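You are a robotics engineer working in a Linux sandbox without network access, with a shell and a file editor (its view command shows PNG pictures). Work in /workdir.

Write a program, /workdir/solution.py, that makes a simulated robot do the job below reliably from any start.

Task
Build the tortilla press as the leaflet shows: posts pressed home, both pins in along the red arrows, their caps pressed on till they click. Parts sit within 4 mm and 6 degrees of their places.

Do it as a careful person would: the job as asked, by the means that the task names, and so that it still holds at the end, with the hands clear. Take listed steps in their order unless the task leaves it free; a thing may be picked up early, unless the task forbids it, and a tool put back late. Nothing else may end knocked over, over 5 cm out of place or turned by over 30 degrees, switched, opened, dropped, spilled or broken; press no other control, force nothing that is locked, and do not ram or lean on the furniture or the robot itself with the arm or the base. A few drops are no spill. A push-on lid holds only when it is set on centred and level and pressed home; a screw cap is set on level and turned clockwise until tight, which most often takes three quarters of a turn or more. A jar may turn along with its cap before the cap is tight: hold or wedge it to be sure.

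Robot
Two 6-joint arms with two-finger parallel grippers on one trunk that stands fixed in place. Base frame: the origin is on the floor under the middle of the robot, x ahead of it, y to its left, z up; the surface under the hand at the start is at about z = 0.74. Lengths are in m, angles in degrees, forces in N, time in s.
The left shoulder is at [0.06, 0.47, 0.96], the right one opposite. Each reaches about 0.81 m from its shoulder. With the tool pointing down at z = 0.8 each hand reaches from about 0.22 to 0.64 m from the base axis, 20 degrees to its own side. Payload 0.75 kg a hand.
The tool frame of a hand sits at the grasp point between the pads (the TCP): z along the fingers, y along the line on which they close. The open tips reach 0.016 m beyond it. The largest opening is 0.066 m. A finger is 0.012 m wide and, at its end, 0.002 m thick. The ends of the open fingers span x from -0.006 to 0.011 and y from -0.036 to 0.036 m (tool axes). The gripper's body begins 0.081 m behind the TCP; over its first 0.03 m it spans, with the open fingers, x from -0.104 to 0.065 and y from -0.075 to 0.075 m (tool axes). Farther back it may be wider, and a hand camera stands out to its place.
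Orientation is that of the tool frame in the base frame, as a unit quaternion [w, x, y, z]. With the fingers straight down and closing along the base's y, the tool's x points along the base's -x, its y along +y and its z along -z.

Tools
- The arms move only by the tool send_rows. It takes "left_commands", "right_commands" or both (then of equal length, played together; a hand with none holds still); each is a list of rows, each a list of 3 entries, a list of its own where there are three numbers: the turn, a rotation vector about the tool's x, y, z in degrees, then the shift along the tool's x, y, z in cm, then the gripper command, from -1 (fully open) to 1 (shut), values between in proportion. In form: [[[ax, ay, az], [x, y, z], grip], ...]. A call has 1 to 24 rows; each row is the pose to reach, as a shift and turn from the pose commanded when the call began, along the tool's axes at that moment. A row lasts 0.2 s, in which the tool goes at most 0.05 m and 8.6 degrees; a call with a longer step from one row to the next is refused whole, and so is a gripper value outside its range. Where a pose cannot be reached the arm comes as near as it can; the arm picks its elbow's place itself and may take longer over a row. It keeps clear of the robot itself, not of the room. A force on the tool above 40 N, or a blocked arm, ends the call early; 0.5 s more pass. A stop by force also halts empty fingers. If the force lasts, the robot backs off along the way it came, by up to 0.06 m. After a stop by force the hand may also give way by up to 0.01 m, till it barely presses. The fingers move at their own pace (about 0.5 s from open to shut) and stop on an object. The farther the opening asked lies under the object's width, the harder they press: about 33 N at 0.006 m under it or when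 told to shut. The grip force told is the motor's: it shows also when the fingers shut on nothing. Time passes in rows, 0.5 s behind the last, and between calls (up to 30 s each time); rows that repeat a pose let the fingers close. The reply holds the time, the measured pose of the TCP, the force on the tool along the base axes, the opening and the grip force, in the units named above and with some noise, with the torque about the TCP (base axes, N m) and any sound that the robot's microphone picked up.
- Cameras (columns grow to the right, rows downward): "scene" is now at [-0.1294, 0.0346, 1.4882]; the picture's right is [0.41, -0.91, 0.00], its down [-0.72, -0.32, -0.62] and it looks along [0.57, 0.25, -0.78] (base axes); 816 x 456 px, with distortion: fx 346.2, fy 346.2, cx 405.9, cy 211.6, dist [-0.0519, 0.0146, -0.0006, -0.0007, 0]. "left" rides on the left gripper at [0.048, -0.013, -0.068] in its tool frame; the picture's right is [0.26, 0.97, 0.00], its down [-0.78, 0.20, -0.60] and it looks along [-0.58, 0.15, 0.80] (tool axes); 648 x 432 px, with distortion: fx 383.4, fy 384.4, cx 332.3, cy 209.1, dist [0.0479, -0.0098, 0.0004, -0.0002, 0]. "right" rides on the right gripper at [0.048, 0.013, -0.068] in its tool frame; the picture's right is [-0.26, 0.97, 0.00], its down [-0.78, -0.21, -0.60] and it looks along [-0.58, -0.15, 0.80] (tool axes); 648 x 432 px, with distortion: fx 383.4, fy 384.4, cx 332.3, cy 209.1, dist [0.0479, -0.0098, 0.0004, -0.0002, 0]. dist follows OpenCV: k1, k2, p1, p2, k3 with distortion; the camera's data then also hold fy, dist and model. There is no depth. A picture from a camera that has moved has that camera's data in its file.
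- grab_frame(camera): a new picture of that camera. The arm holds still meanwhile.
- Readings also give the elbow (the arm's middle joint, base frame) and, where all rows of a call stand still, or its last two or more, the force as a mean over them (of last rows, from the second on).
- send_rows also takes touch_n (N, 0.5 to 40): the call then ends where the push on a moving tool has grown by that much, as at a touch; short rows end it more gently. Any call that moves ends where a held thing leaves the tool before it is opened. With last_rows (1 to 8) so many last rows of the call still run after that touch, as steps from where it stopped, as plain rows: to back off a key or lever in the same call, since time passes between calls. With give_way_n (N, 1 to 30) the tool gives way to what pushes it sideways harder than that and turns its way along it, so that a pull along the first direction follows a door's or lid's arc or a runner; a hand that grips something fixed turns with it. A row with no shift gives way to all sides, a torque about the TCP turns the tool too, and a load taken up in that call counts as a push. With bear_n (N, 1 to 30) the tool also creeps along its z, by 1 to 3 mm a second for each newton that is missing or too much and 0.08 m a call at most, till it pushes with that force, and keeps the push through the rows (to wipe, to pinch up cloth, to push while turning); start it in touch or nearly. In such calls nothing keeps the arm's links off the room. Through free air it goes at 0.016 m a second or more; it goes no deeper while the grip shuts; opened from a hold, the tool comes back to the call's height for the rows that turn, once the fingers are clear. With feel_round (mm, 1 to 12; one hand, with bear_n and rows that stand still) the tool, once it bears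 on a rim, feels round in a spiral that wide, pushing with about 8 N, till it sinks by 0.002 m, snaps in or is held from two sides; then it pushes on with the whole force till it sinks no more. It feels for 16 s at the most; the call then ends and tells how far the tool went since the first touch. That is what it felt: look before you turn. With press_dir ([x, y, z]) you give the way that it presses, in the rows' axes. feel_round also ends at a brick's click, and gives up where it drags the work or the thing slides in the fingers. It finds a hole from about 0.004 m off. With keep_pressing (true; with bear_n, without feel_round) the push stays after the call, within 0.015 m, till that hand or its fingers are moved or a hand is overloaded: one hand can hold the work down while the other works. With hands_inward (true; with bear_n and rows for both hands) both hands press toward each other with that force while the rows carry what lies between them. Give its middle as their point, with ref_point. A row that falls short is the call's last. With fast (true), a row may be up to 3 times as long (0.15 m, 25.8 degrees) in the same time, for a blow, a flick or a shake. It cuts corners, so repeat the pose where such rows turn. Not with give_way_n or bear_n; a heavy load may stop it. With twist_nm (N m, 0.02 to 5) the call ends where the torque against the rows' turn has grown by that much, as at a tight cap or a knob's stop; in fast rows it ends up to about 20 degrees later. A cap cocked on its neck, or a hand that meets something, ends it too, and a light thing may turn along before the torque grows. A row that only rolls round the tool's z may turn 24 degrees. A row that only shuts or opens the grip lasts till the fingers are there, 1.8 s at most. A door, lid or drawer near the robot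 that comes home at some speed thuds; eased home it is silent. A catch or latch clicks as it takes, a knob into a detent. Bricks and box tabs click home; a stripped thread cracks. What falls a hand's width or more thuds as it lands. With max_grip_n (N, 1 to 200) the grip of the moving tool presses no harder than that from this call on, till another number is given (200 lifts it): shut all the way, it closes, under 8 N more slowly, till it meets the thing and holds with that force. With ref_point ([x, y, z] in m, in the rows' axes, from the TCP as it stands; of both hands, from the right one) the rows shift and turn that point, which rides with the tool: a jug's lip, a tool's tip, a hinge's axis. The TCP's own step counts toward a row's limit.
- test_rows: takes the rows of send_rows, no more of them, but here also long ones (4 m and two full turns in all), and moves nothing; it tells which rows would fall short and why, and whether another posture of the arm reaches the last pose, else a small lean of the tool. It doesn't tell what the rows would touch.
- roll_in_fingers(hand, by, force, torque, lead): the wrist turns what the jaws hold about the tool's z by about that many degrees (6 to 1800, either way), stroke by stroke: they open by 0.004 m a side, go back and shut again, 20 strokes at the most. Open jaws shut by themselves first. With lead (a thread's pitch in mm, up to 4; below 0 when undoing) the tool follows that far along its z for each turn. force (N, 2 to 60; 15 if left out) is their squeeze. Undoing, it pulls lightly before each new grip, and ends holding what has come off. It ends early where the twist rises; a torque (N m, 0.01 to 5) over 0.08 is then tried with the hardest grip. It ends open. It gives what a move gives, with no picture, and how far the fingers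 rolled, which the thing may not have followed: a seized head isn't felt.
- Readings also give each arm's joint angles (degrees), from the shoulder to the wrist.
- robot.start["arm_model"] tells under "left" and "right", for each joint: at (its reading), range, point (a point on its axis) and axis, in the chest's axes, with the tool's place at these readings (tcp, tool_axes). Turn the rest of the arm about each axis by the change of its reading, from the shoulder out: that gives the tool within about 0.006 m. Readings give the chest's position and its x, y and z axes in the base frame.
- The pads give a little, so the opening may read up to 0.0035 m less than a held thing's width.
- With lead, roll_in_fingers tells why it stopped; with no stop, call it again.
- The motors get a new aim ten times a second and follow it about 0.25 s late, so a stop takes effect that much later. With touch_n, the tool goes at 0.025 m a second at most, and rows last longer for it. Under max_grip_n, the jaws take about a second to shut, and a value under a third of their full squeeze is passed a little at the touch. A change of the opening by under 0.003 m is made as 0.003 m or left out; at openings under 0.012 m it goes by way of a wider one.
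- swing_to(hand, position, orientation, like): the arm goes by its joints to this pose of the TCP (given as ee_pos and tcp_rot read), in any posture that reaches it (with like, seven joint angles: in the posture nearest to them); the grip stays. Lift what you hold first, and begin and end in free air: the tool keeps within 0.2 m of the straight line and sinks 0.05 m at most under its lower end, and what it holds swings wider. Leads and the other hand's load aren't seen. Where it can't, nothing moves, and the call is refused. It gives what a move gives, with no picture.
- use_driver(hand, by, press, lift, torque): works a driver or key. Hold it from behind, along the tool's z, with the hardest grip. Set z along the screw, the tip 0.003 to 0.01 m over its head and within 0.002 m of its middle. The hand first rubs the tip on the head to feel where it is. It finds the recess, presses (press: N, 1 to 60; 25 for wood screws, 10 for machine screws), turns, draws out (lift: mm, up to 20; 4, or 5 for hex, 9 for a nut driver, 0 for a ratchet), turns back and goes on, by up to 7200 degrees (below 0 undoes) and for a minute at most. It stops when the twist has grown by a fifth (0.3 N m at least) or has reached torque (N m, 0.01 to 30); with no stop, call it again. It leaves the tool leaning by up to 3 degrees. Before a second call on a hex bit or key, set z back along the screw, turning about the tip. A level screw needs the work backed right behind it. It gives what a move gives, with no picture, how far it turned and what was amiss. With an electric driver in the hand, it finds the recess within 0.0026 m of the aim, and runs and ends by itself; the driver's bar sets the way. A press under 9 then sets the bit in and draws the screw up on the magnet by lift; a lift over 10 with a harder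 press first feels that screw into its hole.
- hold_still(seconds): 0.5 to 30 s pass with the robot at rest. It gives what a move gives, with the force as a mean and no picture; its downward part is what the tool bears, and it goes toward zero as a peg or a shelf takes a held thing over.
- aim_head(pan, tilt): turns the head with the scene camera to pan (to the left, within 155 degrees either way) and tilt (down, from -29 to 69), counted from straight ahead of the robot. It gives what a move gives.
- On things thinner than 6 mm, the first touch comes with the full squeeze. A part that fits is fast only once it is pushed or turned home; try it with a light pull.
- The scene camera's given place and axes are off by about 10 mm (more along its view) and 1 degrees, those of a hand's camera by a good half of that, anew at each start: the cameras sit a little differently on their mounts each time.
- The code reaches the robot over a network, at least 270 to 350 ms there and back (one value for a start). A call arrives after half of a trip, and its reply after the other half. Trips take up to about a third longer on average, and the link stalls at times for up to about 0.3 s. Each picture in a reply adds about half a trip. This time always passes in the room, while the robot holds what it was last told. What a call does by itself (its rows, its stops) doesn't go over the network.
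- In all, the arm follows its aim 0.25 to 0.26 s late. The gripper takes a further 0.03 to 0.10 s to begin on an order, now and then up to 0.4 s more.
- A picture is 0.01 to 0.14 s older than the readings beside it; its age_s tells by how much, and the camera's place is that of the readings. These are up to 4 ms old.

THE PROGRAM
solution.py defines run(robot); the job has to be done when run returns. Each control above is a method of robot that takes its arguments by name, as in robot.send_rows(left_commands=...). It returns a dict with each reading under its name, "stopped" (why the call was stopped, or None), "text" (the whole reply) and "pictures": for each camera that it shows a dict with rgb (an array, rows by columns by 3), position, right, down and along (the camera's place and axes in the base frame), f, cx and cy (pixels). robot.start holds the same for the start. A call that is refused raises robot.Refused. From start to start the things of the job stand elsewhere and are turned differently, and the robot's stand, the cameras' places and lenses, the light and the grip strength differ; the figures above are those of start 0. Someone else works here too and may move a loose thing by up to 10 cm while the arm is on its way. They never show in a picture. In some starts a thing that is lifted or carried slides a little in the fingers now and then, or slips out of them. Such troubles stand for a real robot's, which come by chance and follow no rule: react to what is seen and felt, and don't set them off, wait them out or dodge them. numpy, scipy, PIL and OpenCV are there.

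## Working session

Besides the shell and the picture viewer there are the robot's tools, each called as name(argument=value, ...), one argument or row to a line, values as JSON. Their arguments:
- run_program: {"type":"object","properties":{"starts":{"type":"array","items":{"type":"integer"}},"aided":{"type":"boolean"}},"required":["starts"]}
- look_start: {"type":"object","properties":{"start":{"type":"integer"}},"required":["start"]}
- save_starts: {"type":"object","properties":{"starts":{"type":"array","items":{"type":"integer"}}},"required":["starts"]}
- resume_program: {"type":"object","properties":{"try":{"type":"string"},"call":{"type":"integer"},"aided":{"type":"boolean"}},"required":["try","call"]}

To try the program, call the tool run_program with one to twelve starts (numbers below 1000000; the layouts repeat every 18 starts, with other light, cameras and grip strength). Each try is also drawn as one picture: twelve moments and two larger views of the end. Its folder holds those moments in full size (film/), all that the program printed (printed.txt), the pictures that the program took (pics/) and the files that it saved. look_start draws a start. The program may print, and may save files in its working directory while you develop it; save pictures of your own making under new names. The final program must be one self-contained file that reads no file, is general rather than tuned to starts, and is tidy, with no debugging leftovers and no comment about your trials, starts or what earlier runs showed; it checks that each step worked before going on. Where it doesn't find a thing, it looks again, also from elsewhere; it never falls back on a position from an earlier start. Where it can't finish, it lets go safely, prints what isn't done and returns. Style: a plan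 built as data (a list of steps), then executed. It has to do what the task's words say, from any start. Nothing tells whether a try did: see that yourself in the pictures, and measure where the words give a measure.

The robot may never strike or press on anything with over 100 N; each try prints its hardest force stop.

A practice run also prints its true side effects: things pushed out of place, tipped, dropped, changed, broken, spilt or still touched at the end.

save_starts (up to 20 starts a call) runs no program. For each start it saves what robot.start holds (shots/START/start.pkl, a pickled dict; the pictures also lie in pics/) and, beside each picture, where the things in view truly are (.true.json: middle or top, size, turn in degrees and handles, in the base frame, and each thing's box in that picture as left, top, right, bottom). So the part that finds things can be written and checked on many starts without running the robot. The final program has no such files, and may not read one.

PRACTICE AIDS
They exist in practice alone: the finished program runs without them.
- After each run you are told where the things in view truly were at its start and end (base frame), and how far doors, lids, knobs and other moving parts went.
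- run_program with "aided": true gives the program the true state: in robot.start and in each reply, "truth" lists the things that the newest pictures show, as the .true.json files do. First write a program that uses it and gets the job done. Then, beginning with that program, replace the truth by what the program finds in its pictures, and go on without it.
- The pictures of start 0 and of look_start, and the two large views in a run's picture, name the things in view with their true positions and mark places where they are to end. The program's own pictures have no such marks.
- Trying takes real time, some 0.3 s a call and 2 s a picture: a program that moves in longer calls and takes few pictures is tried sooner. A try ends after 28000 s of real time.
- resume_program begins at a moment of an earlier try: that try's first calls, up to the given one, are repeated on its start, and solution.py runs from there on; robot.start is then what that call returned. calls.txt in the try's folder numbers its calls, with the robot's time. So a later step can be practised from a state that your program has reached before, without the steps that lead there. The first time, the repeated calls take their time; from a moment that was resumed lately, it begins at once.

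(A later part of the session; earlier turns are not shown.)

```bash
cd /workdir && cat src/a_geo.py src/b_shapes.py src/c_arms.py
```

```text
import cv2
import numpy as np
from scipy.spatial.transform import Rotation

# ---------------------------------------------------------------- geometry

inv = np.linalg.inv
norm = np.linalg.norm
X, Y, Z = np.eye(3)


def pose(R=None, p=(0, 0, 0)):
    R, p = np.eye(3) if R is None else R, np.asarray(p, float)
    T = np.zeros(np.broadcast_shapes(R.shape[:-2], p.shape[:-1]) + (4, 4))
    T[..., :3, :3], T[..., :3, 3], T[..., 3, 3] = R, p, 1
    return T


def shift(x=0.0, y=0.0, z=0.0):
    return pose(None, np.stack(np.broadcast_arrays(x, y, z), -1))


def about(axis, degrees):
    a = np.radians(degrees)
    T = np.tile(np.eye(4), np.shape(a) + (1, 1))
    i, j = (axis + 1) % 3, (axis + 2) % 3
    T[..., i, i] = T[..., j, j] = np.cos(a)
    T[..., j, i], T[..., i, j] = np.sin(a), -np.sin(a)
    return T


def Rx(degrees):
    return about(0, degrees)


def Ry(degrees):
    return about(1, degrees)


def Rz(degrees):
    return about(2, degrees)


def turn(vector):
    """The turn by a rotation vector in degrees."""
    return pose(Rotation.from_rotvec(vector, degrees=True).as_matrix())


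def move(T, points):
    points = np.asarray(points, float)
    if points.ndim == 1:
        return T[..., :3, :3] @ points + T[..., :3, 3]
    return points @ np.swapaxes(T[..., :3, :3], -1, -2) + T[..., None, :3, 3]


def twist(v):
    """Pose of a step given as a shift in m and a turn in rad."""
    v = np.asarray(v, float)
    return pose(Rotation.from_rotvec(v[..., 3:]).as_matrix(), v[..., :3])


def twist_of(T):
    return np.concatenate([T[..., :3, 3], Rotation.from_matrix(T[..., :3, :3]).as_rotvec()], -1)


def gap(A, B):
    """Distance in m and angle in degrees between two poses."""
    v = twist_of(inv(A) @ B)
    return norm(v[..., :3], axis=-1), np.degrees(norm(v[..., 3:], axis=-1))


def between(A, B, count):
    """Poses on the straight way from A to B, without A."""
    return A @ twist(np.arange(1, count + 1)[:, None] / count * twist_of(inv(A) @ B))


def adjoint(T):
    R = T[:3, :3]
    return np.block([[R, np.cross(T[:3, 3], R.T).T], [np.zeros((3, 3)), R]])


def unit(v):
    return v / np.maximum(norm(v, axis=-1, keepdims=True), 1e-12)


def angle(a, b):
    return np.degrees(np.arccos(np.clip(np.sum(unit(a) * unit(b), -1), -1, 1)))


def aligned(a, b):
    """The least turn that takes direction a to direction b."""
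    return turn(unit(np.cross(a, b)) * angle(a, b))


def wrap(a):
    return (a + 180) % 360 - 180


def spread(mm, degrees):
    """Covariance of a pose from its standard deviations along and about its axes."""
    return np.diag(np.r_[np.ones(3) * mm / 1000, np.radians(np.ones(3) * degrees)] ** 2)


def grid(*axes):
    """Every combination of the given values, as one flat array for each."""
    return [a.ravel() for a in np.meshgrid(*axes, indexing='ij')]
from a_geo import *

# ---------------------------------------------------------------- shapes

ROUND, SHARP, OPENING, MARK = range(4)
OAK, PINE, WALNUT, RED, STEEL, BLACK = range(6)
BORE = 0.0055


class Shape:
    """Convex solids, with points along their edges and round the holes and marks on them."""

    def __init__(self):
        self.solids, self.corners, self.stuffs, self.marks, self.rows = [], [], [], [], []

    def _edge(self, a, b, n1, n2, kind, stuff, pitch):
        count = max(1, int(round(norm(b - a) / pitch)))
        for s in (np.arange(count) + 0.5) / count:
            self.rows.append(np.r_[a + s * (b - a), (b - a) / count, n1, n2, kind, stuff])

    def loft(self, rings, stuff, pitch=0.002):
        rings = np.array(rings, float)
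        m, k = rings.shape[:2]
        middle = rings.mean((0, 1))
        nxt = np.roll(rings, -1, 1)
        side = unit(np.cross(nxt[1:] - rings[:-1], rings[1:] - nxt[:-1]))
        side *= np.sign(np.sum(side * (rings[:-1] - middle), -1, keepdims=True))
        ends = [unit(np.cross(r - r.mean(0), np.roll(r, -1, 0) - r.mean(0)).sum(0)) for r in rings[[0, -1]]]
        ends = [n * np.sign(n @ (r[0] - middle)) for n, r in zip(ends, rings[[0, -1]])]
        normals = np.vstack([side.reshape(-1, 3), ends])
        points = rings.reshape(-1, 3)
        self.solids.append(np.c_[normals, (points @ normals.T).max(0)])
        self.corners.append(points)
        self.stuffs.append(stuff)
        for i in range(m):
            for j in range(k):
                edges = [(nxt[i, j], side[i - 1, j] if i else ends[0], side[i, j] if i < m - 1 else ends[1])]
                if i < m - 1:
                    edges.append((rings[i + 1, j], side[i, j - 1], side[i, j]))
                for b, n1, n2 in edges:
                    self._edge(rings[i, j], b, n1, n2, SHARP if n1 @ n2 < 0.5 else ROUND, stuff, pitch)
        return self

    def outline(self, points, normal, kind, stuff):
        points, normal = np.array(points, float), np.array(normal, float)
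        nxt = np.roll(points, -1, 0)
        sense = np.sign(np.cross(points, nxt).sum(0) @ normal)
        self.marks.append(points)
        for a, b in zip(points, nxt):
            self._edge(a, b, normal, sense * unit(np.cross(b - a, normal)), kind, stuff, 0.0015)
        return self

    def bore(self, half, y, z, stuff):
        for s in (-1, 1):
            self.outline(disc(s * half, BORE) + (0, y, z), (s, 0, 0), OPENING, stuff)
        return self

    def done(self):
        rows = np.array(self.rows)
        keep = np.ones(len(rows), bool)
        for n1, n2 in ((rows[:, 6:9], rows[:, 9:12]), (rows[:, 9:12], rows[:, 6:9])):
            probe = rows[:, :3] + 0.0004 * n1 - 0.0003 * unit(n2 - n1 * np.sum(n1 * n2, 1, keepdims=True))
            for planes in self.solids:
                keep &= (probe @ planes[:, :3].T > planes[:, 3]).any(1)
        self.rows = rows[keep | (rows[:, 12] >= OPENING)]
        self.points = np.vstack(self.corners)
        self.middle = (self.points.min(0) + self.points.max(0)) / 2
        self.radius = norm(self.points - self.middle, axis=1).max()
        self.skin = thin(np.vstack([self.points, self.rows[:, :3]]), max(0.007, self.radius / 9))
        return self


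def thin(points, pitch):
    return points[np.unique(np.floor(points / pitch).astype(int), axis=0, return_index=True)[1]]


def rect(x, y, z, y0=0.0):
    return np.array([(-x, y0 - y, z), (x, y0 - y, z), (x, y0 + y, z), (-x, y0 + y, z)])


def ring(x0, x1, y0, y1, z):
    return np.array([(x0, y0, z), (x1, y0, z), (x1, y1, z), (x0, y1, z)])


def section(x, y, z0, z1):
    return np.array([(-x, y, z0), (x, y, z0), (x, y, z1), (-x, y, z1)])


def disc(x, radius, sides=24):
    a = np.arange(sides) * 2 * np.pi / sides
    return np.c_[np.full(sides, x), radius * np.cos(a), radius * np.sin(a)]


def solids_at(solids, T):
    out = []
    for planes in solids:
        n = planes[:, :3] @ T[:3, :3].T
        out.append(np.c_[n, planes[:, 3] + n @ T[:3, 3]])
    return out


def outside(points, solids):
    """How far each point lies outside the solids, at the least; below zero inside."""
    return np.min([(points @ planes[:, :3].T - planes[:, 3]).max(-1) for planes in solids], 0)


# ---------------------------------------------------------------- the kit
# In the base's frame the arrows point along x and the short posts stand at +y. All holes run along x.

TABLE = 0.74
DECK = 0.034
SOCKET_X, SOCKET_Y, TENON = 0.029, 0.112, 0.020
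POST_HEIGHT = {'short post': 0.048, 'tall post': 0.070}
POST_HOLE = {'short post': 0.031, 'tall post': 0.053}
RIB_TOP, SHAFT, HEAD, CAP, KNOB = 0.042, 0.096, 0.012, 0.020, 0.011


def base_shape():
    shape = Shape().loft([rect(0.085, 0.138, 0), rect(0.085, 0.138, DECK)], OAK, 0.003)
    half = [(-0.0803, 0.0035), (-0.0603, 0.0035), (-0.0603, 0.010)]
    arrow = np.array([(x, y, DECK) for x, y in half + [(-0.0452, 0)] + [(x, -y) for x, y in half[::-1]]])
    for y, length in ((SOCKET_Y, 0.0145), (-SOCKET_Y, 0.0115)):
        for x in (-SOCKET_X, SOCKET_X):
            shape.outline(rect(0.0105, length, DECK, y) + (x, 0, 0), Z, OPENING, OAK)
        shape.outline(arrow + (0, y, 0), Z, MARK, RED)
    return shape.done()


def post_shape(kind, body, tenon, stuff):
    shape = Shape().loft([rect(0.01, body, 0), rect(0.01, body, POST_HEIGHT[kind])], stuff)
    shape.loft([rect(0.008, tenon - 0.002, -TENON), rect(0.01, tenon, 0.002 - TENON), rect(0.01, tenon, 0)], stuff)
    return shape.bore(0.01, 0, POST_HOLE[kind], stuff).done()


def plate_shape():
    shape = Shape().loft([rect(w, w, z) for w, z in ((0.0838, 0), (0.085, 0.0012), (0.085, 0.0188), (0.0838, 0.02))], OAK, 0.003)
    shape.loft([section(0.018, y, 0.02, RIB_TOP) for y in (-0.07, 0.127)], OAK)
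    return shape.bore(0.018, SOCKET_Y, POST_HOLE['short post'], OAK).done()


def lever_shape():
    shape = Shape().loft([section(w, y, 0, 0.022) for w, y in ((0.018, -0.015), (0.018, 0.17), (0.012, 0.214))], PINE)
    shape.loft([section(w, y, 0, 0.022) for w, y in ((0.012, 0.214), (0.012, 0.2635), (0.007, 0.27))], PINE)
    return shape.bore(0.018, 0, 0.011, PINE).done()


def knob(x0, x1):
    return [disc(x0, KNOB - 0.001), disc(x0 + 0.001, KNOB), disc(x1 - 0.0012, KNOB), disc(x1, KNOB - 0.0012)]


def pin_shape():
    shape = Shape().loft(knob(-HEAD, 0), BLACK)
    return shape.loft([disc(0, 0.0049), disc(SHAFT - 0.002, 0.0049), disc(SHAFT, 0.0029)], STEEL).done()


def cap_shape():
    return Shape().loft(knob(0, CAP), RED).outline(disc(0, BORE), -X, OPENING, RED).done()


def rest_shape():
    shape = Shape().loft([rect(0.088, 0.046, 0), rect(0.088, 0.046, 0.004)], PINE, 0.003)
    edges = len(shape.rows)
    for y in (-0.024, 0.024):
        for x0, x1, half, top in ((-0.054, -0.046, 0.011, 0.016), (0.002, 0.010, 0.011, 0.016), (0.055, 0.081, 0.010, 0.007)):
            shape.loft([ring(x0, x1, y - half, y + half, z) for z in (0.004, top)], PINE, 0.01)
    del shape.rows[edges:]
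    return shape.done()


SHAPES = {
    'base': base_shape(),
    'plate': plate_shape(),
    'lever': lever_shape(),
    'rest': rest_shape(),
    'short post': post_shape('short post', 0.018, 0.014, WALNUT),
    'tall post': post_shape('tall post', 0.016, 0.011, PINE),
    'pin': pin_shape(),
    'cap': cap_shape(),
}
ON_REST = {f'{kind} {i + 1}': (kind, shift(x, y, 0.0163)) for kind, x in (('pin', -0.068), ('cap', 0.058))
           for i, y in enumerate((-0.024, 0.024))}
from b_shapes import *
from functools import lru_cache

# ---------------------------------------------------------------- the arms

SIDES = {'left': -1, 'right': 1}
OTHER = {'left': 'right', 'right': 'left'}
UPPER, SKEW, FORE, REACH = np.hypot(0.3, 0.06), np.degrees(np.arctan2(0.3, 0.06)), 0.3, 0.1998
LOWEST, HIGHEST = np.array([[-170, -98, 21, -168, -99, -168], [170, 64, 168, 168, 120, 168]])
WIDEST = 0.066
FINGER = [(-0.0004, 0.0098, 0.0, 0.001, 0.0158), (-0.018, 0.0195, 0.0047, 0.0233, -0.034),
          (-0.018, 0.0275, 0.0047, 0.036, -0.039), (-0.026, 0.033, 0.006, 0.040, -0.05), (-0.03, 0.033, 0.007, 0.041, -0.081)]
HOUSING = [(-0.035, 0.04, 0.075, -0.081, -0.111), (-0.104, -0.03, 0.035, -0.081, -0.14),
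           (0.03, 0.066, 0.035, -0.056, -0.1), (-0.04, 0.04, 0.045, -0.111, -0.2)]


def shoulder(side):
    return np.array([0.06, -SIDES[side] * 0.47, 0.96])


def links(side, q):
    """Frames at the six joints and at the tool."""
    q, s = np.moveaxis(np.asarray(q, float), -1, 0), SIDES[side]
    frames = [pose(None, shoulder(side)) @ Rz(s * q[0])]
    for step in (Ry(q[1] - SKEW), shift(UPPER) @ Ry(q[2] - 90 + SKEW), shift(FORE) @ Rx(s * q[3]), Ry(q[4]),
                 Rx(s * q[5]), shift(REACH) @ Ry(90)):
        frames.append(frames[-1] @ step)
    return frames


def tool_at(side, q):
    return links(side, q)[-1]


def jacobian(side, q):
    """The tool's twist, in its own axes, for a radian of each joint."""
    frames, s = links(side, q), SIDES[side]
    axes = np.array([F[:3, :3] @ a for F, a in zip(frames, (s * Z, Y, Y, s * X, Y, s * X))])
    return adjoint(inv(frames[-1])) @ np.c_[np.cross([F[:3, 3] for F in frames[:6]], axes), axes].T


def joints_for(side, T, flip):
    """Joint angles for tool poses, with the wrist bent one way (1) or the other (-1); NaN out of reach."""
    s = SIDES[side]
    wrist = T[..., :3, 3] - REACH * T[..., :3, 2] - shoulder(side)
    d = norm(wrist, axis=-1)
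    azimuth = np.degrees(np.arctan2(wrist[..., 1], wrist[..., 0]))
    rise = np.degrees(np.arcsin(wrist[..., 2] / d))
    with np.errstate(invalid='ignore'):
        a, b = [np.degrees(np.arccos((u * u + d * d - v * v) / (2 * u * d))) for u, v in ((UPPER, FORE), (FORE, UPPER))]
    M = Ry(rise - b) @ Rz(-azimuth) @ T @ Ry(-90)
    return np.stack([s * azimuth, SKEW - rise - a, 90 - SKEW + a + b,
                     s * np.degrees(np.arctan2(flip * M[..., 1, 0], -flip * M[..., 2, 0])),
                     flip * np.degrees(np.arccos(np.clip(M[..., 0, 0], -1, 1))),
                     s * np.degrees(np.arctan2(flip * M[..., 0, 1], flip * M[..., 0, 2]))], -1)


def joints_near(side, T, q):
    both = np.stack([joints_for(side, T, flip) for flip in (1, -1)])
    both = q + wrap(both - q)
    return np.where((abs(both[0] - q).sum(-1) <= abs(both[1] - q).sum(-1))[..., None], both[0], both[1])


def finger_rings(opening, s):
    return [ring(x0, x1, s * (opening / 2 + y0), s * (opening / 2 + y1), z) for x0, x1, y0, y1, z in FINGER]


def finger_shape(opening):
    """The outline of the fingertips, as the hand's own camera sees it."""
    shape = Shape()
    for s in (-1, 1):
        shape.loft(finger_rings(opening, s)[:2], BLACK, 0.001)
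    shape.done().rows[:, 12] = ROUND
    shape.rows = shape.rows[shape.rows[:, 2] > -0.02]
    return shape


@lru_cache(None)
def hand_shape(millimetres):
    shape = Shape()
    for s in (-1, 1):
        rings = finger_rings(millimetres / 1000, s)
        shape.loft(rings[:2], BLACK, 0.005).loft(rings[1:4], BLACK, 0.02).loft(rings[3:], BLACK, 0.02)
    for x0, x1, y, z0, z1 in HOUSING:
        shape.loft([ring(x0, x1, -y, y, z) for z in (z0, z1)], BLACK, 0.02)
    points = np.vstack([shape.done().points, shape.rows[:, :3]])
    tips = points[:, 2] > -0.03
    shape.skin = np.vstack([thin(points[tips], 0.005), thin(points[~tips], 0.02)])
    return shape


def hand(opening):
    return hand_shape(int(round(opening * 1000)))


def bar(x0, x1, y, z0, z1):
    return Shape().loft([ring(x0, x1, -y, y, z) for z in (z0, z1)], BLACK, 0.03).done()


LIMBS = {1: bar(0.08, UPPER + 0.03, 0.045, -0.04, 0.06), 2: bar(-0.03, FORE + 0.025, 0.042, -0.035, 0.035)}
TRUNK = bar(-0.3, 0.188, 0.62, 0.6, 0.826)


def arm_bodies(side, q, opening):
    """The hand and the limbs of an arm, as pairs of a pose and a shape."""
    frames = links(side, q)
    return [(frames[-1], hand(opening))] + [(frames[i], shape) for i, shape in LIMBS.items()]


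AMPLE = 0.05


def clearance(bodies, obstacles, floor=True):
    """The least room, up to AMPLE, between moving bodies (many poses each) and fixed ones."""
    least = np.full(len(bodies[0][0]), AMPLE)
    for T, shape in bodies:
        if floor:
            least = np.minimum(least, (shape.skin @ T[:, 2, :3].T + T[:, 2, 3]).min(0) - TABLE)
        for place, other in obstacles:
            rel = inv(place) @ T
            near = np.flatnonzero((outside(move(rel, shape.middle), other.solids) < shape.radius + AMPLE) & (least > -0.004))
            if len(near):
                rel = rel[near].astype(np.float32)
                least[near] = np.minimum(least[near], np.minimum(
                    outside(move(rel, shape.skin), other.solids).min(1), outside(move(inv(rel), other.skin), shape.solids).min(1)))
    return least
```

```bash
cd /workdir && cat src/d_see.py src/e_find.py src/f_world.py
```

```text
from c_arms import *
# ---------------------------------------------------------------- pictures

class Picture:
    """One camera frame: its lens, and its brightness and two hues at several scales."""

    def __init__(self, data, table=None):
        self.rgb = np.asarray(data['rgb'], np.float32)
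        self.size = np.array(self.rgb.shape[1::-1])
        self.focal = np.array([data['f'], data.get('fy', data['f'])])
        self.centre = np.array([data['cx'], data['cy']])
        self.dist = np.array(data.get('dist', np.zeros(5)), float)
        u, _, v = np.linalg.svd(np.array([data['right'], data['down'], data['along']]).T)
        self.told = pose(u @ v, data['position'])
        self.hidden = np.zeros(self.rgb.shape[:2], np.uint8)
        self.floor = 0.06 * float(np.percentile(self.rgb[::4, ::4], 80)) + 2
        self._maps, self.fits, self.camera, self.colours = {}, {}, None, None
        self.table = np.zeros(3, np.float32)
        tones = self.tones(cv2.GaussianBlur(self.rgb, (0, 0), 2)[::4, ::4])
        bluest = np.median(tones[tones[..., 1] < np.percentile(tones[..., 1], 10) + 0.03], 0)
        bluest[1] = min(bluest[1], -0.2)
        self.table = bluest if table is None or bluest[1] < table[1] + 0.06 else table

    def tones(self, rgb):
        r, g, b = np.moveaxis(np.log(rgb + self.floor), -1, 0)
        return np.stack([(r + g + b) / 3, r - b, g - (r + b) / 2], -1) - self.table

    def map(self, blur):
        if blur not in self._maps:
            self._maps[blur] = cv2.GaussianBlur(self.tones(cv2.GaussianBlur(self.rgb, (0, 0), 0.7)), (0, 0), blur)
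        return self._maps[blur]

    def project(self, points):
        xy = points[..., :2] / np.maximum(points[..., 2:], 0.004)
        k1, k2, p1, p2 = self.dist[:4]
        r2 = np.minimum(np.sum(xy * xy, -1), 2.5)
        x, y = np.clip(xy[..., 0], -2, 2), np.clip(xy[..., 1], -2, 2)
        skew = np.stack([2 * p1 * x * y + p2 * (r2 + 2 * x * x), p1 * (r2 + 2 * y * y) + 2 * p2 * x * y], -1)
        return (xy * (1 + k1 * r2 + k2 * r2 * r2)[..., None] + skew) * self.focal + self.centre

    def rays(self, pixels):
        K = np.array([[self.focal[0], 0, self.centre[0]], [0, self.focal[1], self.centre[1]], [0, 0, 1]])
        xy = cv2.undistortPoints(np.asarray(pixels, float).reshape(-1, 1, 2), K, self.dist)[:, 0]
        return np.c_[xy, np.ones(len(xy))]

    def index(self, uv):
        """Flat pixel indices, and whether each is in plain view."""
        u, v = np.rint(uv[..., 0]).astype(int), np.rint(uv[..., 1]).astype(int)
        w, h = self.size
        flat = np.clip(v, 0, h - 1) * w + np.clip(u, 0, w - 1)
        return flat, (u > 1) & (v > 1) & (u < w - 2) & (v < h - 2) & (self.hidden.ravel()[flat] == 0)

    def paint(self, canvas, corners, value, grow=3):
        """Fills what a convex body, given by its corners in the camera's frame, covers."""
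        if corners[:, 2].min() <= 0.005:
            a, b = np.triu_indices(len(corners), 1)
            corners = (corners[a] + np.linspace(0, 1, 30)[:, None, None] * (corners[b] - corners[a])).reshape(-1, 3)
        else:
            corners = np.linspace(corners, np.roll(corners, 1, 0), 6).reshape(-1, 3)
        corners = corners[corners[:, 2] > 0.005]
        if len(corners) > 3:
            hull = cv2.convexHull(np.rint(self.project(corners)).astype(np.int32))
            cv2.fillConvexPoly(canvas, hull, value)
            cv2.polylines(canvas, [hull], True, value, 2 * grow)


def blocked(points, solids, slack=0.0003):
    """Which points (camera frame) lie behind one of the solids."""
    out = np.zeros(len(points), bool)
    for planes in solids:
        along = points @ planes[:, :3].T
        room = planes[:, 3] - slack
        with np.errstate(divide='ignore', invalid='ignore'):
            t = room / along
        enter = np.where(along < 0, t, 0).max(1)
        leave = np.where(along > 0, t, 1).min(1)
        out |= np.maximum(enter, 0) < np.minimum(leave, 1)
    return out


class Edges:
    """The edge points of a shape that a picture should show, with the shape at T in the camera's frame."""

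    def __init__(self, picture, shape, T, screens=(), margin=0.0, pitch=3.0, pick=None):
        rows = shape.rows
        eye = inv(T)[:3, 3]
        sight = unit(eye - rows[:, :3])
        f1, f2 = np.sum(sight * rows[:, 6:9], 1), np.sum(sight * rows[:, 9:12], 1)
        kind = rows[:, 12]
        rim = (f1 > 0) != (f2 > 0)
        use = np.where(kind >= OPENING, f1 > 0.25, rim | ((kind == SHARP) & (np.minimum(f1, f2) > 0.1)))
        index = np.flatnonzero(use) if pick is None else pick
        points = move(T, rows[index, :3])
        uv = picture.project(points)
        step = (picture.project(move(T, rows[index, :3] + 0.01 * rows[index, 3:6])) - uv) * 100
        length = norm(step, axis=1)
        if pick is None:
            keep = (points[:, 2] > 0.012) & (uv > -margin).all(1) & (uv < picture.size + margin).all(1)
            keep &= np.diff(np.floor(np.cumsum(np.minimum(length, pitch)) / pitch + 1e-6), prepend=0) > 0
            keep[keep] = ~blocked(points[keep], solids_at(shape.solids, T))
            keep[keep] = ~blocked(points[keep], screens, -0.0005)
            index, points, uv, step, length = index[keep], points[keep], uv[keep], step[keep], length[keep]
        rows = rows[index]
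        self.index, self.uv, self.kind, self.stuff = index, uv, rows[:, 12].astype(int), rows[:, 13].astype(int)
        self.rim = rim[index] & (self.kind < OPENING)
        self.length = np.maximum(length, pitch)
        outward = np.where((self.kind >= OPENING)[:, None], rows[:, 9:12], rows[:, 6:9] + rows[:, 9:12])
        normal = unit(step[:, ::-1] * (1, -1))
        away = picture.project(move(T, rows[:, :3] + 1e-5 * outward)) - uv
        self.normal = normal * np.where(np.sum(normal * away, 1) < 0, -1, 1)[:, None]
        steps = [np.broadcast_to(e, rows[:, :3].shape) for e in np.eye(3)] + [np.cross(e, rows[:, :3]) for e in np.eye(3)]
        self.jacobian = np.stack([(picture.project(move(T, rows[:, :3] + 1e-6 * s)) - uv) * 1e6 for s in steps], -1)


# Hues (red over blue, green over both) of each material, counted from the table's, with their spread.
HUES = np.array([[0.92, 0.03], [0.78, 0.05], [0.66, -0.07], [1.25, -0.35], [0.25, 0], [0.27, 0]], np.float32)
SPREAD = np.array([[0.33, 0.13], [0.33, 0.13], [0.30, 0.13], [0.50, 0.25], [0.35, 0.15], [0.28, 0.15]], np.float32)


def likeness(tones, stuff):
    d = np.sum(((tones[..., 1:] - HUES[stuff]) / SPREAD[stuff]) ** 2, -1)
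    return 1 / (1 + (d / 2) ** 2)


def evidence(inner, outer, edges):
    """How much the tones on the two sides look like each edge: 0 to 1."""
    d = outer - inner
    light = np.where(edges.kind == OPENING, np.maximum(d[..., 0], 0), np.where(edges.kind == MARK, 0, d[..., 0]))
    hue = np.where(edges.kind == OPENING, 0, np.where(edges.kind == MARK, 3 * np.maximum(d[..., 2], 0) ** 2,
                                                      d[..., 1] ** 2 + 2 * d[..., 2] ** 2))
    contrast = light * light + 2 * hue
    own = np.where((edges.kind == OPENING)[:, None], outer, inner)
    return contrast / (contrast + 0.08) * (0.15 + 0.85 * likeness(own, edges.stuff))


UNSEEN = 0.35


def agreement(picture, edges, uv, reach):
    """Evidence for each edge point when it lies at uv, looked for within the reach in pixels."""
    tones = picture.map(max(0.5, reach / 2)).reshape(-1, 3)
    a, seen_a = picture.index(uv - reach * edges.normal)
    b, seen_b = picture.index(uv + reach * edges.normal)
    return np.where(seen_a & seen_b, evidence(tones[a], tones[b], edges), UNSEEN)


def root(cov):
    w, v = np.linalg.eigh(cov)
    return v * np.sqrt(np.maximum(w, 1e-16))


def search(picture, shape, T, cov, screens, rng):
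    """Annealed search within the given uncertainty; returns a few likely poses."""
    L = root(cov)
    edges = Edges(picture, shape, T, screens)
    if len(edges.uv) < 6:
        edges = Edges(picture, shape, T, screens, 60)
    if len(edges.uv) < 6:
        return [T]
    spread = float(np.sqrt(np.mean(np.sum((edges.jacobian @ L) ** 2, (1, 2)))))
    if spread < 1.0:
        return [T]
    extent = float(np.sqrt(np.sum(np.var(edges.uv, 0))))
    stages = [r for r in (10, 6, 3.5, 2) if r <= max(2, min(1.2 * spread, extent / 5))]
    z = np.zeros((1, 6))
    for stage, reach in enumerate(stages):
        edges = Edges(picture, shape, T @ twist(L @ z[0]), screens, 2 * spread if stage == 0 else 30)
        if len(edges.uv) > 170:
            edges = Edges(picture, shape, T @ twist(L @ z[0]), screens, pick=np.sort(rng.choice(
                edges.index, 170, False, unit_sum(np.where(edges.kind >= OPENING, 2.5, 1.0)))))
        if len(edges.uv) < 6:
            break
        J = edges.jacobian @ L
        across = np.einsum('nk,nkj->nj', edges.normal, J)
        stride = root(inv(across.T @ across / len(across) / reach ** 2 + 2 * np.eye(6)))
        points = shape.rows[edges.index, :3]

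        def merit(z):
            uv = picture.project(move(T @ twist(z @ L.T), points).astype(np.float32))
            worth = min(len(points), 100) * 0.9
            return worth * agreement(picture, edges, uv, reach).mean(1) - 0.5 * np.sum(z * z, 1)

        if stage == 0:
            count = int(np.clip(150 * (spread / reach) ** 2, 150, 2500))
            z = np.vstack([z, 1.15 * rng.standard_normal((count, 6))])
        score = merit(z)
        keep = 10 if stage == 0 else 4
        chosen = []
        for i in np.argsort(-score)[:300]:
            if all(np.sqrt(np.mean((across @ (z[i] - z[j])) ** 2)) > 0.7 * reach for j in chosen):
                chosen.append(i)
                if len(chosen) == keep:
                    break
        z, score = z[chosen], score[chosen]
        for scale in (1.0, 0.7, 0.5, 0.4, 0.3):
            tries = z[:, None] + scale * rng.standard_normal((len(z), 24, 6)) @ stride.T * 0.6
            scores = merit(tries.reshape(-1, 6)).reshape(len(z), -1)
            weights = np.exp(np.minimum(scores - scores.max(1, keepdims=True), 0) / 1.5)
            mean = np.einsum('ct,ctj->cj', weights / weights.sum(1, keepdims=True), tries)
            tries = np.concatenate([tries, mean[:, None], z[:, None]], 1)
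            scores = np.c_[scores, merit(mean), score]
            z, score = tries[np.arange(len(z)), scores.argmax(1)], scores.max(1)
        order = np.argsort(-score)
        z, score = z[order], score[order]
    return [T @ twist(L @ v) for v in z[:2]]


def unit_sum(w):
    return w / w.sum()


def measure(picture, edges, reach):
    """Offset of the nearest fitting edge along each point's normal, its evidence, and whether it is in view."""
    offsets = np.arange(-reach - 2, reach + 2.01, 0.5)
    tangent = edges.normal[:, ::-1] * (1, -1)
    line = edges.uv[:, None] + offsets[:, None] * edges.normal[:, None]
    rgb = 0
    for side in (-1.5, 0, 1.5):
        at = (line + side * tangent[:, None]).astype(np.float32)
        rgb = rgb + cv2.remap(picture.rgb, at[..., 0], at[..., 1], cv2.INTER_LINEAR, borderMode=cv2.BORDER_REPLICATE) / 3
    rgb = cv2.GaussianBlur(rgb, (5, 1), 1.0)
    tones = picture.tones(rgb).transpose(1, 0, 2)
    strength = evidence(tones[:-8], tones[8:], edges).T
    slope = norm(rgb[:, 5:-3] - rgb[:, 3:-5], axis=2)
    offsets = offsets[4:-4]
    peak = np.zeros(slope.shape, bool)
    peak[:, 1:-1] = (slope[:, 1:-1] >= slope[:, :-2]) & (slope[:, 1:-1] > slope[:, 2:])
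    worth = peak * strength * np.sqrt(slope / (slope.max(1, keepdims=True) + 1e-6)) * np.exp(-0.5 * (offsets / (0.7 * reach)) ** 2)
    i, k = np.arange(len(slope)), np.clip(worth.argmax(1), 1, len(offsets) - 2)
    a, b, c = slope[i, k - 1], slope[i, k], slope[i, k + 1]
    found = offsets[k] + 0.5 * np.clip(0.5 * (a - c) / np.minimum(a - 2 * b + c, -1e-6), -0.5, 0.5)
    seen = picture.index(edges.uv - 2 * edges.normal)[1] & picture.index(edges.uv + 2 * edges.normal)[1]
    return found, strength[i, k] * peak[i, k] * seen, seen


class Fit:
    """A shape's pose in a picture, refined on its edges, with what the picture tells about it."""

    def __init__(self, picture, shape, T, prior, cov, screens):
        self.T, self.info, self.pull = T, np.zeros((6, 6)), np.zeros(6)
        self.seen, self.support, self.share, self.merit = 0, 0.0, 0.0, -np.inf
        precision = inv(cov + 1e-13 * np.eye(6))
        for reach, soft in ((4, 2.0), (3, 1.2), (2.5, 0.8), (2.5, 0.7)):
            edges = Edges(picture, shape, self.T, screens)
            if len(edges.uv) < 6:
                return
            found, strength, seen = measure(picture, edges, reach)
            J = np.einsum('nk,nkj->nj', edges.normal, edges.jacobian)
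            off = twist_of(inv(prior) @ self.T)
            step = np.zeros(6)
            for _ in range(4):
                miss = found - J @ step
                near = 1 / (1 + (miss / soft) ** 2) ** 2
                w = np.clip(1.6 * strength - 0.25, 0, 1) * near * np.minimum(edges.length, 12) / 12 / 0.5 ** 2
                self.info = J.T @ (J * w[:, None])
                self.pull = J.T @ (w * found)
                step = np.linalg.solve(self.info + precision, self.pull - precision @ off)
            self.T = self.T @ twist(step)
            self.pull = self.pull - self.info @ step
        good = np.clip(2.5 * strength - 0.25, 0, 1) / (1 + (miss / 1.3) ** 4)
        count = seen * np.where(edges.rim | (edges.kind >= OPENING), 1, 0.4) * edges.length / 3
        self.edges, self.good = edges, good
        self.seen, self.support = float(count.sum()), float(count @ good)
        self.share = self.support / max(self.seen, 1)
        off = twist_of(inv(prior) @ self.T)
        self.surprise = float(off @ precision @ off)
        self.merit = 0.6 * (self.support - 0.4 * self.seen) - 0.5 * self.surprise


def locate(picture, shape, T, cov, screens, rng):
    return max((Fit(picture, shape, start, T, cov, screens) for start in search(picture, shape, T, cov, screens, rng)),
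               key=lambda fit: fit.merit)
from d_see import *

# ---------------------------------------------------------------- finding things by their colour

BLUE, UNKNOWN = 6, 7
PITCH = 0.003
MAP_X, MAP_Y = np.meshgrid(np.arange(0.12, 1.1, PITCH), np.arange(-0.85, 0.85, PITCH), indexing='ij')
# Brightness and hues of oak, pine, walnut, red, steel or paper, black and the table, and their spreads.
LOOKS = np.array([[-0.2, 0.93, 0.025], [0.05, 0.78, 0.04], [-0.5, 0.68, -0.07], [-0.2, 1.1, -0.37], [0.3, 0.34, 0],
                  [-0.8, 0.3, 0], [0, 0.03, 0]], np.float32)
LOOKS_SPREAD = np.array([[0.5, 0.17, 0.04], [0.5, 0.15, 0.04], [0.45, 0.2, 0.04], [0.5, 0.3, 0.12], [0.4, 0.11, 0.04],
                         [0.35, 0.14, 0.04], [0.5, 0.11, 0.04]], np.float32)
GLARE = np.float32([0.7, 0.33, 0])


def materials(picture):
    """For each pixel, how likely it shows each material; the two light woods count as one."""
    if picture.colours is None:
        d = np.min([np.sum(((picture.map(0.5)[:, :, None] - LOOKS - share * (GLARE - LOOKS)) / LOOKS_SPREAD) ** 2, -1) + 4 * share
                    for share in (0, 0.35)], 0)
        p = np.exp(-0.5 * (d - d.min(-1, keepdims=True)))
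        picture.colours = p = p / p.sum(-1, keepdims=True)
        p[..., OAK] = p[..., PINE] = p[..., OAK] + p[..., PINE]
    return picture.colours


def from_above(picture, view, image, height):
    """An image of the picture's size as a map of the level plane at that height; zero where it is not seen."""
    points = move(view, np.stack([MAP_X, MAP_Y, np.full_like(MAP_X, height)], -1).astype(np.float32))
    uv = picture.project(points).astype(np.float32)
    ahead = norm(points[..., :2], axis=-1) < 1.55 * points[..., 2]
    return cv2.remap(image.astype(np.float32), uv[..., 0], uv[..., 1], cv2.INTER_LINEAR) * ahead


def stencil(polygons, radius):
    """Convex outlines, in m round the middle, drawn at the map's pitch."""
    half = int(radius / PITCH) + 7
    fine = np.zeros((6 * half + 3,) * 2, np.uint8)
    for points in polygons:
        cv2.fillConvexPoly(fine, cv2.convexHull(np.rint(3 * (points[:, 1::-1] / PITCH + half) + 1).astype(np.int32)), 1)
    return cv2.resize(fine.astype(np.float32), (2 * half + 1,) * 2, interpolation=cv2.INTER_AREA)


def matched(image, kernel):
    return cv2.filter2D(image, -1, kernel, borderType=cv2.BORDER_CONSTANT)


def table_top(picture, view):
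    """The least and greatest x and y of the table's top, as far as it shows."""
    blue = cv2.erode((from_above(picture, view, materials(picture)[..., BLUE], TABLE) > 0.7).astype(np.uint8), np.ones((5, 5)))
    _, labels, stats, _ = cv2.connectedComponentsWithStats(blue)
    top = np.isin(labels, 1 + np.flatnonzero(stats[1:, cv2.CC_STAT_AREA] > 0.25 * stats[1:, cv2.CC_STAT_AREA].max()))
    x, y = MAP_X[top.sum(1) > 0.2 / PITCH, 0], MAP_Y[0, top.sum(0) > 0.15 / PITCH]
    return np.array([[x.min() + 0.01, y.min()], [x.max(), y.max()]])


def leaflet_foot(picture, view, table):
    """The pose of the line on which the leaflet stands, or None."""
    light, warmth, _ = np.moveaxis(picture.map(0.5), -1, 0)
    paper = from_above(picture, view, (light > -0.15) & (warmth > 0.18) & (warmth < 0.66), TABLE)
    paper = (2 * paper - 1) * (MAP_X < table[1, 0]) * (MAP_Y > table[0, 1]) * (MAP_Y < table[1, 1])
    found = []
    for yaw in range(-30, 31, 3):
        sheet = stencil([move(Rz(yaw), ring(0, 0.1, -0.21, 0.21, 0))], 0.26)
        round_it = stencil([move(Rz(yaw), ring(-0.03, 0.03, -0.24, 0.24, 0))], 0.26)
        weights = np.where(sheet > 0, sheet * (0.25 + round_it), -round_it)
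        score = matched(paper, weights / abs(weights).sum())
        i = score.argmax()
        found.append((score.flat[i], yaw, MAP_X.flat[i], MAP_Y.flat[i]))
    score, yaw, x, y = max(found)
    return shift(x, y, TABLE) @ Rz(yaw) if score > 0.25 else None


def lying(kind, turned):
    """A part turned so, on a surface at the origin."""
    points = move(turned, SHAPES[kind].points)
    return pose(None, -np.r_[(points.min(0) + points.max(0))[:2] / 2, points[:, 2].min()]) @ turned


POST_RESTS = [Ry(-90), Rx(90), Rx(180), Rx(0)]
RESTS = {kind: [lying(kind, turned) for turned in ways] for kind, ways in {
    'base': [Rx(0)], 'plate': [Rx(0)], 'rest': [Rx(0)], 'lever': [Rx(0), Ry(90)], 'short post': POST_RESTS,
    'tall post': POST_RESTS, 'pin': [Ry(3.7)], 'cap': [Rx(0), Ry(-90), Ry(90)]}.items()}


def coloured_solids(kind, rest):
    """Corners and material of the solids that a part shows; the rest is known by what lies on it."""
    bodies = [(kind, rest)] + [(other, rest @ T) for other, T in ON_REST.values() if kind == 'rest']
    return [(move(T, corners), stuff) for k, T in bodies for corners, stuff in zip(SHAPES[k].corners, SHAPES[k].stuffs)]


def sightings(picture, view, explained, allowed, kind, rest, height):
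    """Places where a part, lying so at that height, would account for colours that nothing known does.

    Gives pairs of a score, up to 1, and the part's pose."""
    colours, radius, solids = materials(picture), SHAPES[kind].radius, coloured_solids(kind, rest)
    expected = np.take_along_axis(colours, np.minimum(explained, BLUE)[..., None].astype(int), -1)[..., 0]
    crop = np.ix_(allowed.any(1), allowed.any(0))
    x, y, maps = MAP_X[crop], MAP_Y[crop], {}
    for stuff in dict.fromkeys(stuff for _, stuff in solids):
        level = 0.6 * next(corners[:, 2].max() for corners, s in solids if s == stuff)
        own = colours[..., stuff]
        gain = np.where(explained == BLUE, own - 0.25 * (1 - own) - 0.75 * expected, own - expected) * (explained != UNKNOWN)
        maps[stuff] = (from_above(picture, view, gain, height + level) * allowed)[crop]
    yaws = np.arange(0, 360, 5 if radius > 0.08 else 10 if radius > 0.02 else 30)
    scores = np.zeros((len(yaws),) + x.shape, np.float32)
    for score, yaw in zip(scores, yaws):
        covered = 0
        for stuff in list(maps)[::-1]:
            inside = stencil([move(Rz(yaw), corners) for corners, s in solids if s == stuff], radius)
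            fringe = cv2.dilate(inside, np.ones((9, 9))) - cv2.dilate(inside, np.ones((3, 3)))
            score += matched(maps[stuff], inside * (1 - covered)) - 0.4 * matched(np.maximum(maps[stuff], 0), fringe)
            covered = np.maximum(covered, inside)
        score /= covered.sum()
    found, best = [], scores.max(0)
    least = max(0.15, 0.6 * best.max())
    for _ in range(3):
        distance = np.hypot(x - x.flat[best.argmax()], y - y.flat[best.argmax()])
        near = np.flatnonzero(distance < 0.006 + 0.25 * radius)
        local = scores.reshape(len(yaws), -1)[:, near]
        top, where = local.max(1), near[local.argmax(1)]
        peaks = np.flatnonzero((top >= np.roll(top, 1)) & (top >= np.roll(top, -1)) & (top > max(least, top.max() - 0.2)))
        found += [(float(top[i]), shift(x.flat[where[i]], y.flat[where[i]], height) @ Rz(yaws[i]) @ rest)
                  for i in (peaks[np.argsort(-top[peaks])][:4] if kind != 'cap' or not len(peaks) else range(len(yaws)))]
        best = np.where(distance < 0.012 + 0.5 * radius, -1, best)
        if best.max() < least:
            break
    return found
from e_find import *

# ---------------------------------------------------------------- what is where

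FLEX = spread(0.8, 0.2)
EDGE_NOISE = spread(0.15, 0.15)


class World:
    """A Kalman filter over the arms' joint errors, the cameras' mounts and the poses of the things.

    Everything is a frame on a parent: the room (None), a hand, the head or another thing."""

    def __init__(self):
        self.slots, self.local, self.parent, self.kind = {}, {}, {}, {}
        self.cov = np.zeros((0, 0))
        self.q, self.offsets, self.head = {}, {}, np.eye(4)
        for side in SIDES:
            self._slot(side + ' joints', np.diag(np.radians([1.2, 0.8, 0.8, 2.5, 2.5, 2.5]) ** 2))
            self.offsets[side] = np.zeros(6)
            self.put(side, np.eye(4), FLEX)

    def _slot(self, name, cov):
        if name not in self.slots:
            self.slots[name] = slice(len(self.cov), len(self.cov) + 6)
            self.cov = np.pad(self.cov, (0, 6))
        i = self.slots[name]
        self.cov[i], self.cov[:, i] = 0, 0
        self.cov[i, i] = cov

    def put(self, name, T, cov, parent=None, kind=None):
        self._slot(name, cov)
        self.local[name], self.parent[name] = T, parent
        if kind:
            self.kind[name] = kind

    def forget(self, name):
        self.kind.pop(name, None)

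    def riders(self, name):
        return [other for other in self.kind if self.parent[other] == name]

    def reframe(self, name, S):
        """Describes a symmetric thing by another of its equivalent frames."""
        F = np.eye(len(self.cov))
        F[self.slots[name], self.slots[name]] = adjoint(inv(S))
        self.cov, self.local[name] = F @ self.cov @ F.T, self.local[name] @ S

    def shape(self, name):
        return SHAPES[self.kind[name]]

    def read(self, side, q):
        """Takes an arm's joint readings; what was known of its flex fades as it moves."""
        i, keep = self.slots[side], np.exp(-norm(q - self.q.get(side, q)) / 60)
        self.cov[i] *= keep
        self.cov[:, i] *= keep
        self.cov[i, i] += (1 - keep ** 2) * FLEX
        self.local[side], self.q[side] = twist(keep * twist_of(self.local[side])), q

    def frame(self, name):
        """A frame's pose in the room, and how it depends on the filter's state."""
        J = np.zeros((6, len(self.cov)))
        if name is None or name == 'head':
            return self.head if name else np.eye(4), J
        if name in SIDES:
            q = self.q[name] + self.offsets[name]
            T, J[:, self.slots[name + ' joints']] = tool_at(name, q), jacobian(name, q)
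        else:
            T, J = self.frame(self.parent[name])
        J = adjoint(inv(self.local[name])) @ J
        J[:, self.slots[name]] += np.eye(6)
        return T @ self.local[name], J

    def at(self, name, seen_from=None):
        return inv(self.frame(seen_from)[0]) @ self.frame(name)[0]

    def relative(self, name, seen_from):
        (A, Ja), (B, Jb) = self.frame(seen_from), self.frame(name)
        T = inv(A) @ B
        return T, Jb - adjoint(inv(T)) @ Ja

    def doubt(self, name, seen_from=None):
        J = self.relative(name, seen_from)[1]
        return J @ self.cov @ J.T

    def attach(self, name, parent):
        T, J = self.relative(name, parent)
        F = np.eye(len(self.cov))
        F[self.slots[name]] = J
        self.cov = F @ self.cov @ F.T
        self.local[name], self.parent[name] = T, parent

    def loosen(self, name, cov):
        self.cov[self.slots[name], self.slots[name]] += cov

    def learn(self, name, seen_from, T, info, pull=np.zeros(6), noise=np.zeros((6, 6))):
        """Takes in that a frame lies at T from another, with the given information matrix."""
        expected, J = self.relative(name, seen_from)
        soften = inv(np.eye(6) + info @ noise)
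        pull, info = soften @ (info @ twist_of(inv(expected) @ T) + pull), soften @ info
        gain = self.cov @ J.T @ inv(np.eye(6) + info @ J @ self.cov @ J.T)
        step = gain @ pull
        self.cov -= gain @ info @ J @ self.cov
        self.cov = (self.cov + self.cov.T) / 2
        for side in SIDES:
            self.offsets[side] = self.offsets[side] + np.degrees(step[self.slots[side + ' joints']])
        for key in self.local:
            self.local[key] = self.local[key] @ twist(step[self.slots[key]])

    def held(self, side):
        return next(iter(self.riders(side)), None)

    def joints(self, side):
        return self.q[side] + self.offsets[side]


def level(T, mm, degrees, up_mm=0.0, tilt=0.0, pivot=(0, 0, 0)):
    """Covariance, in its own axes, of a thing at T that may have slid and turned on a level surface."""
    A = adjoint(pose(T[:3, :3].T, pivot))
    return A @ spread(np.array([mm, mm, up_mm]), np.array([tilt, tilt, degrees])) @ A.T
```

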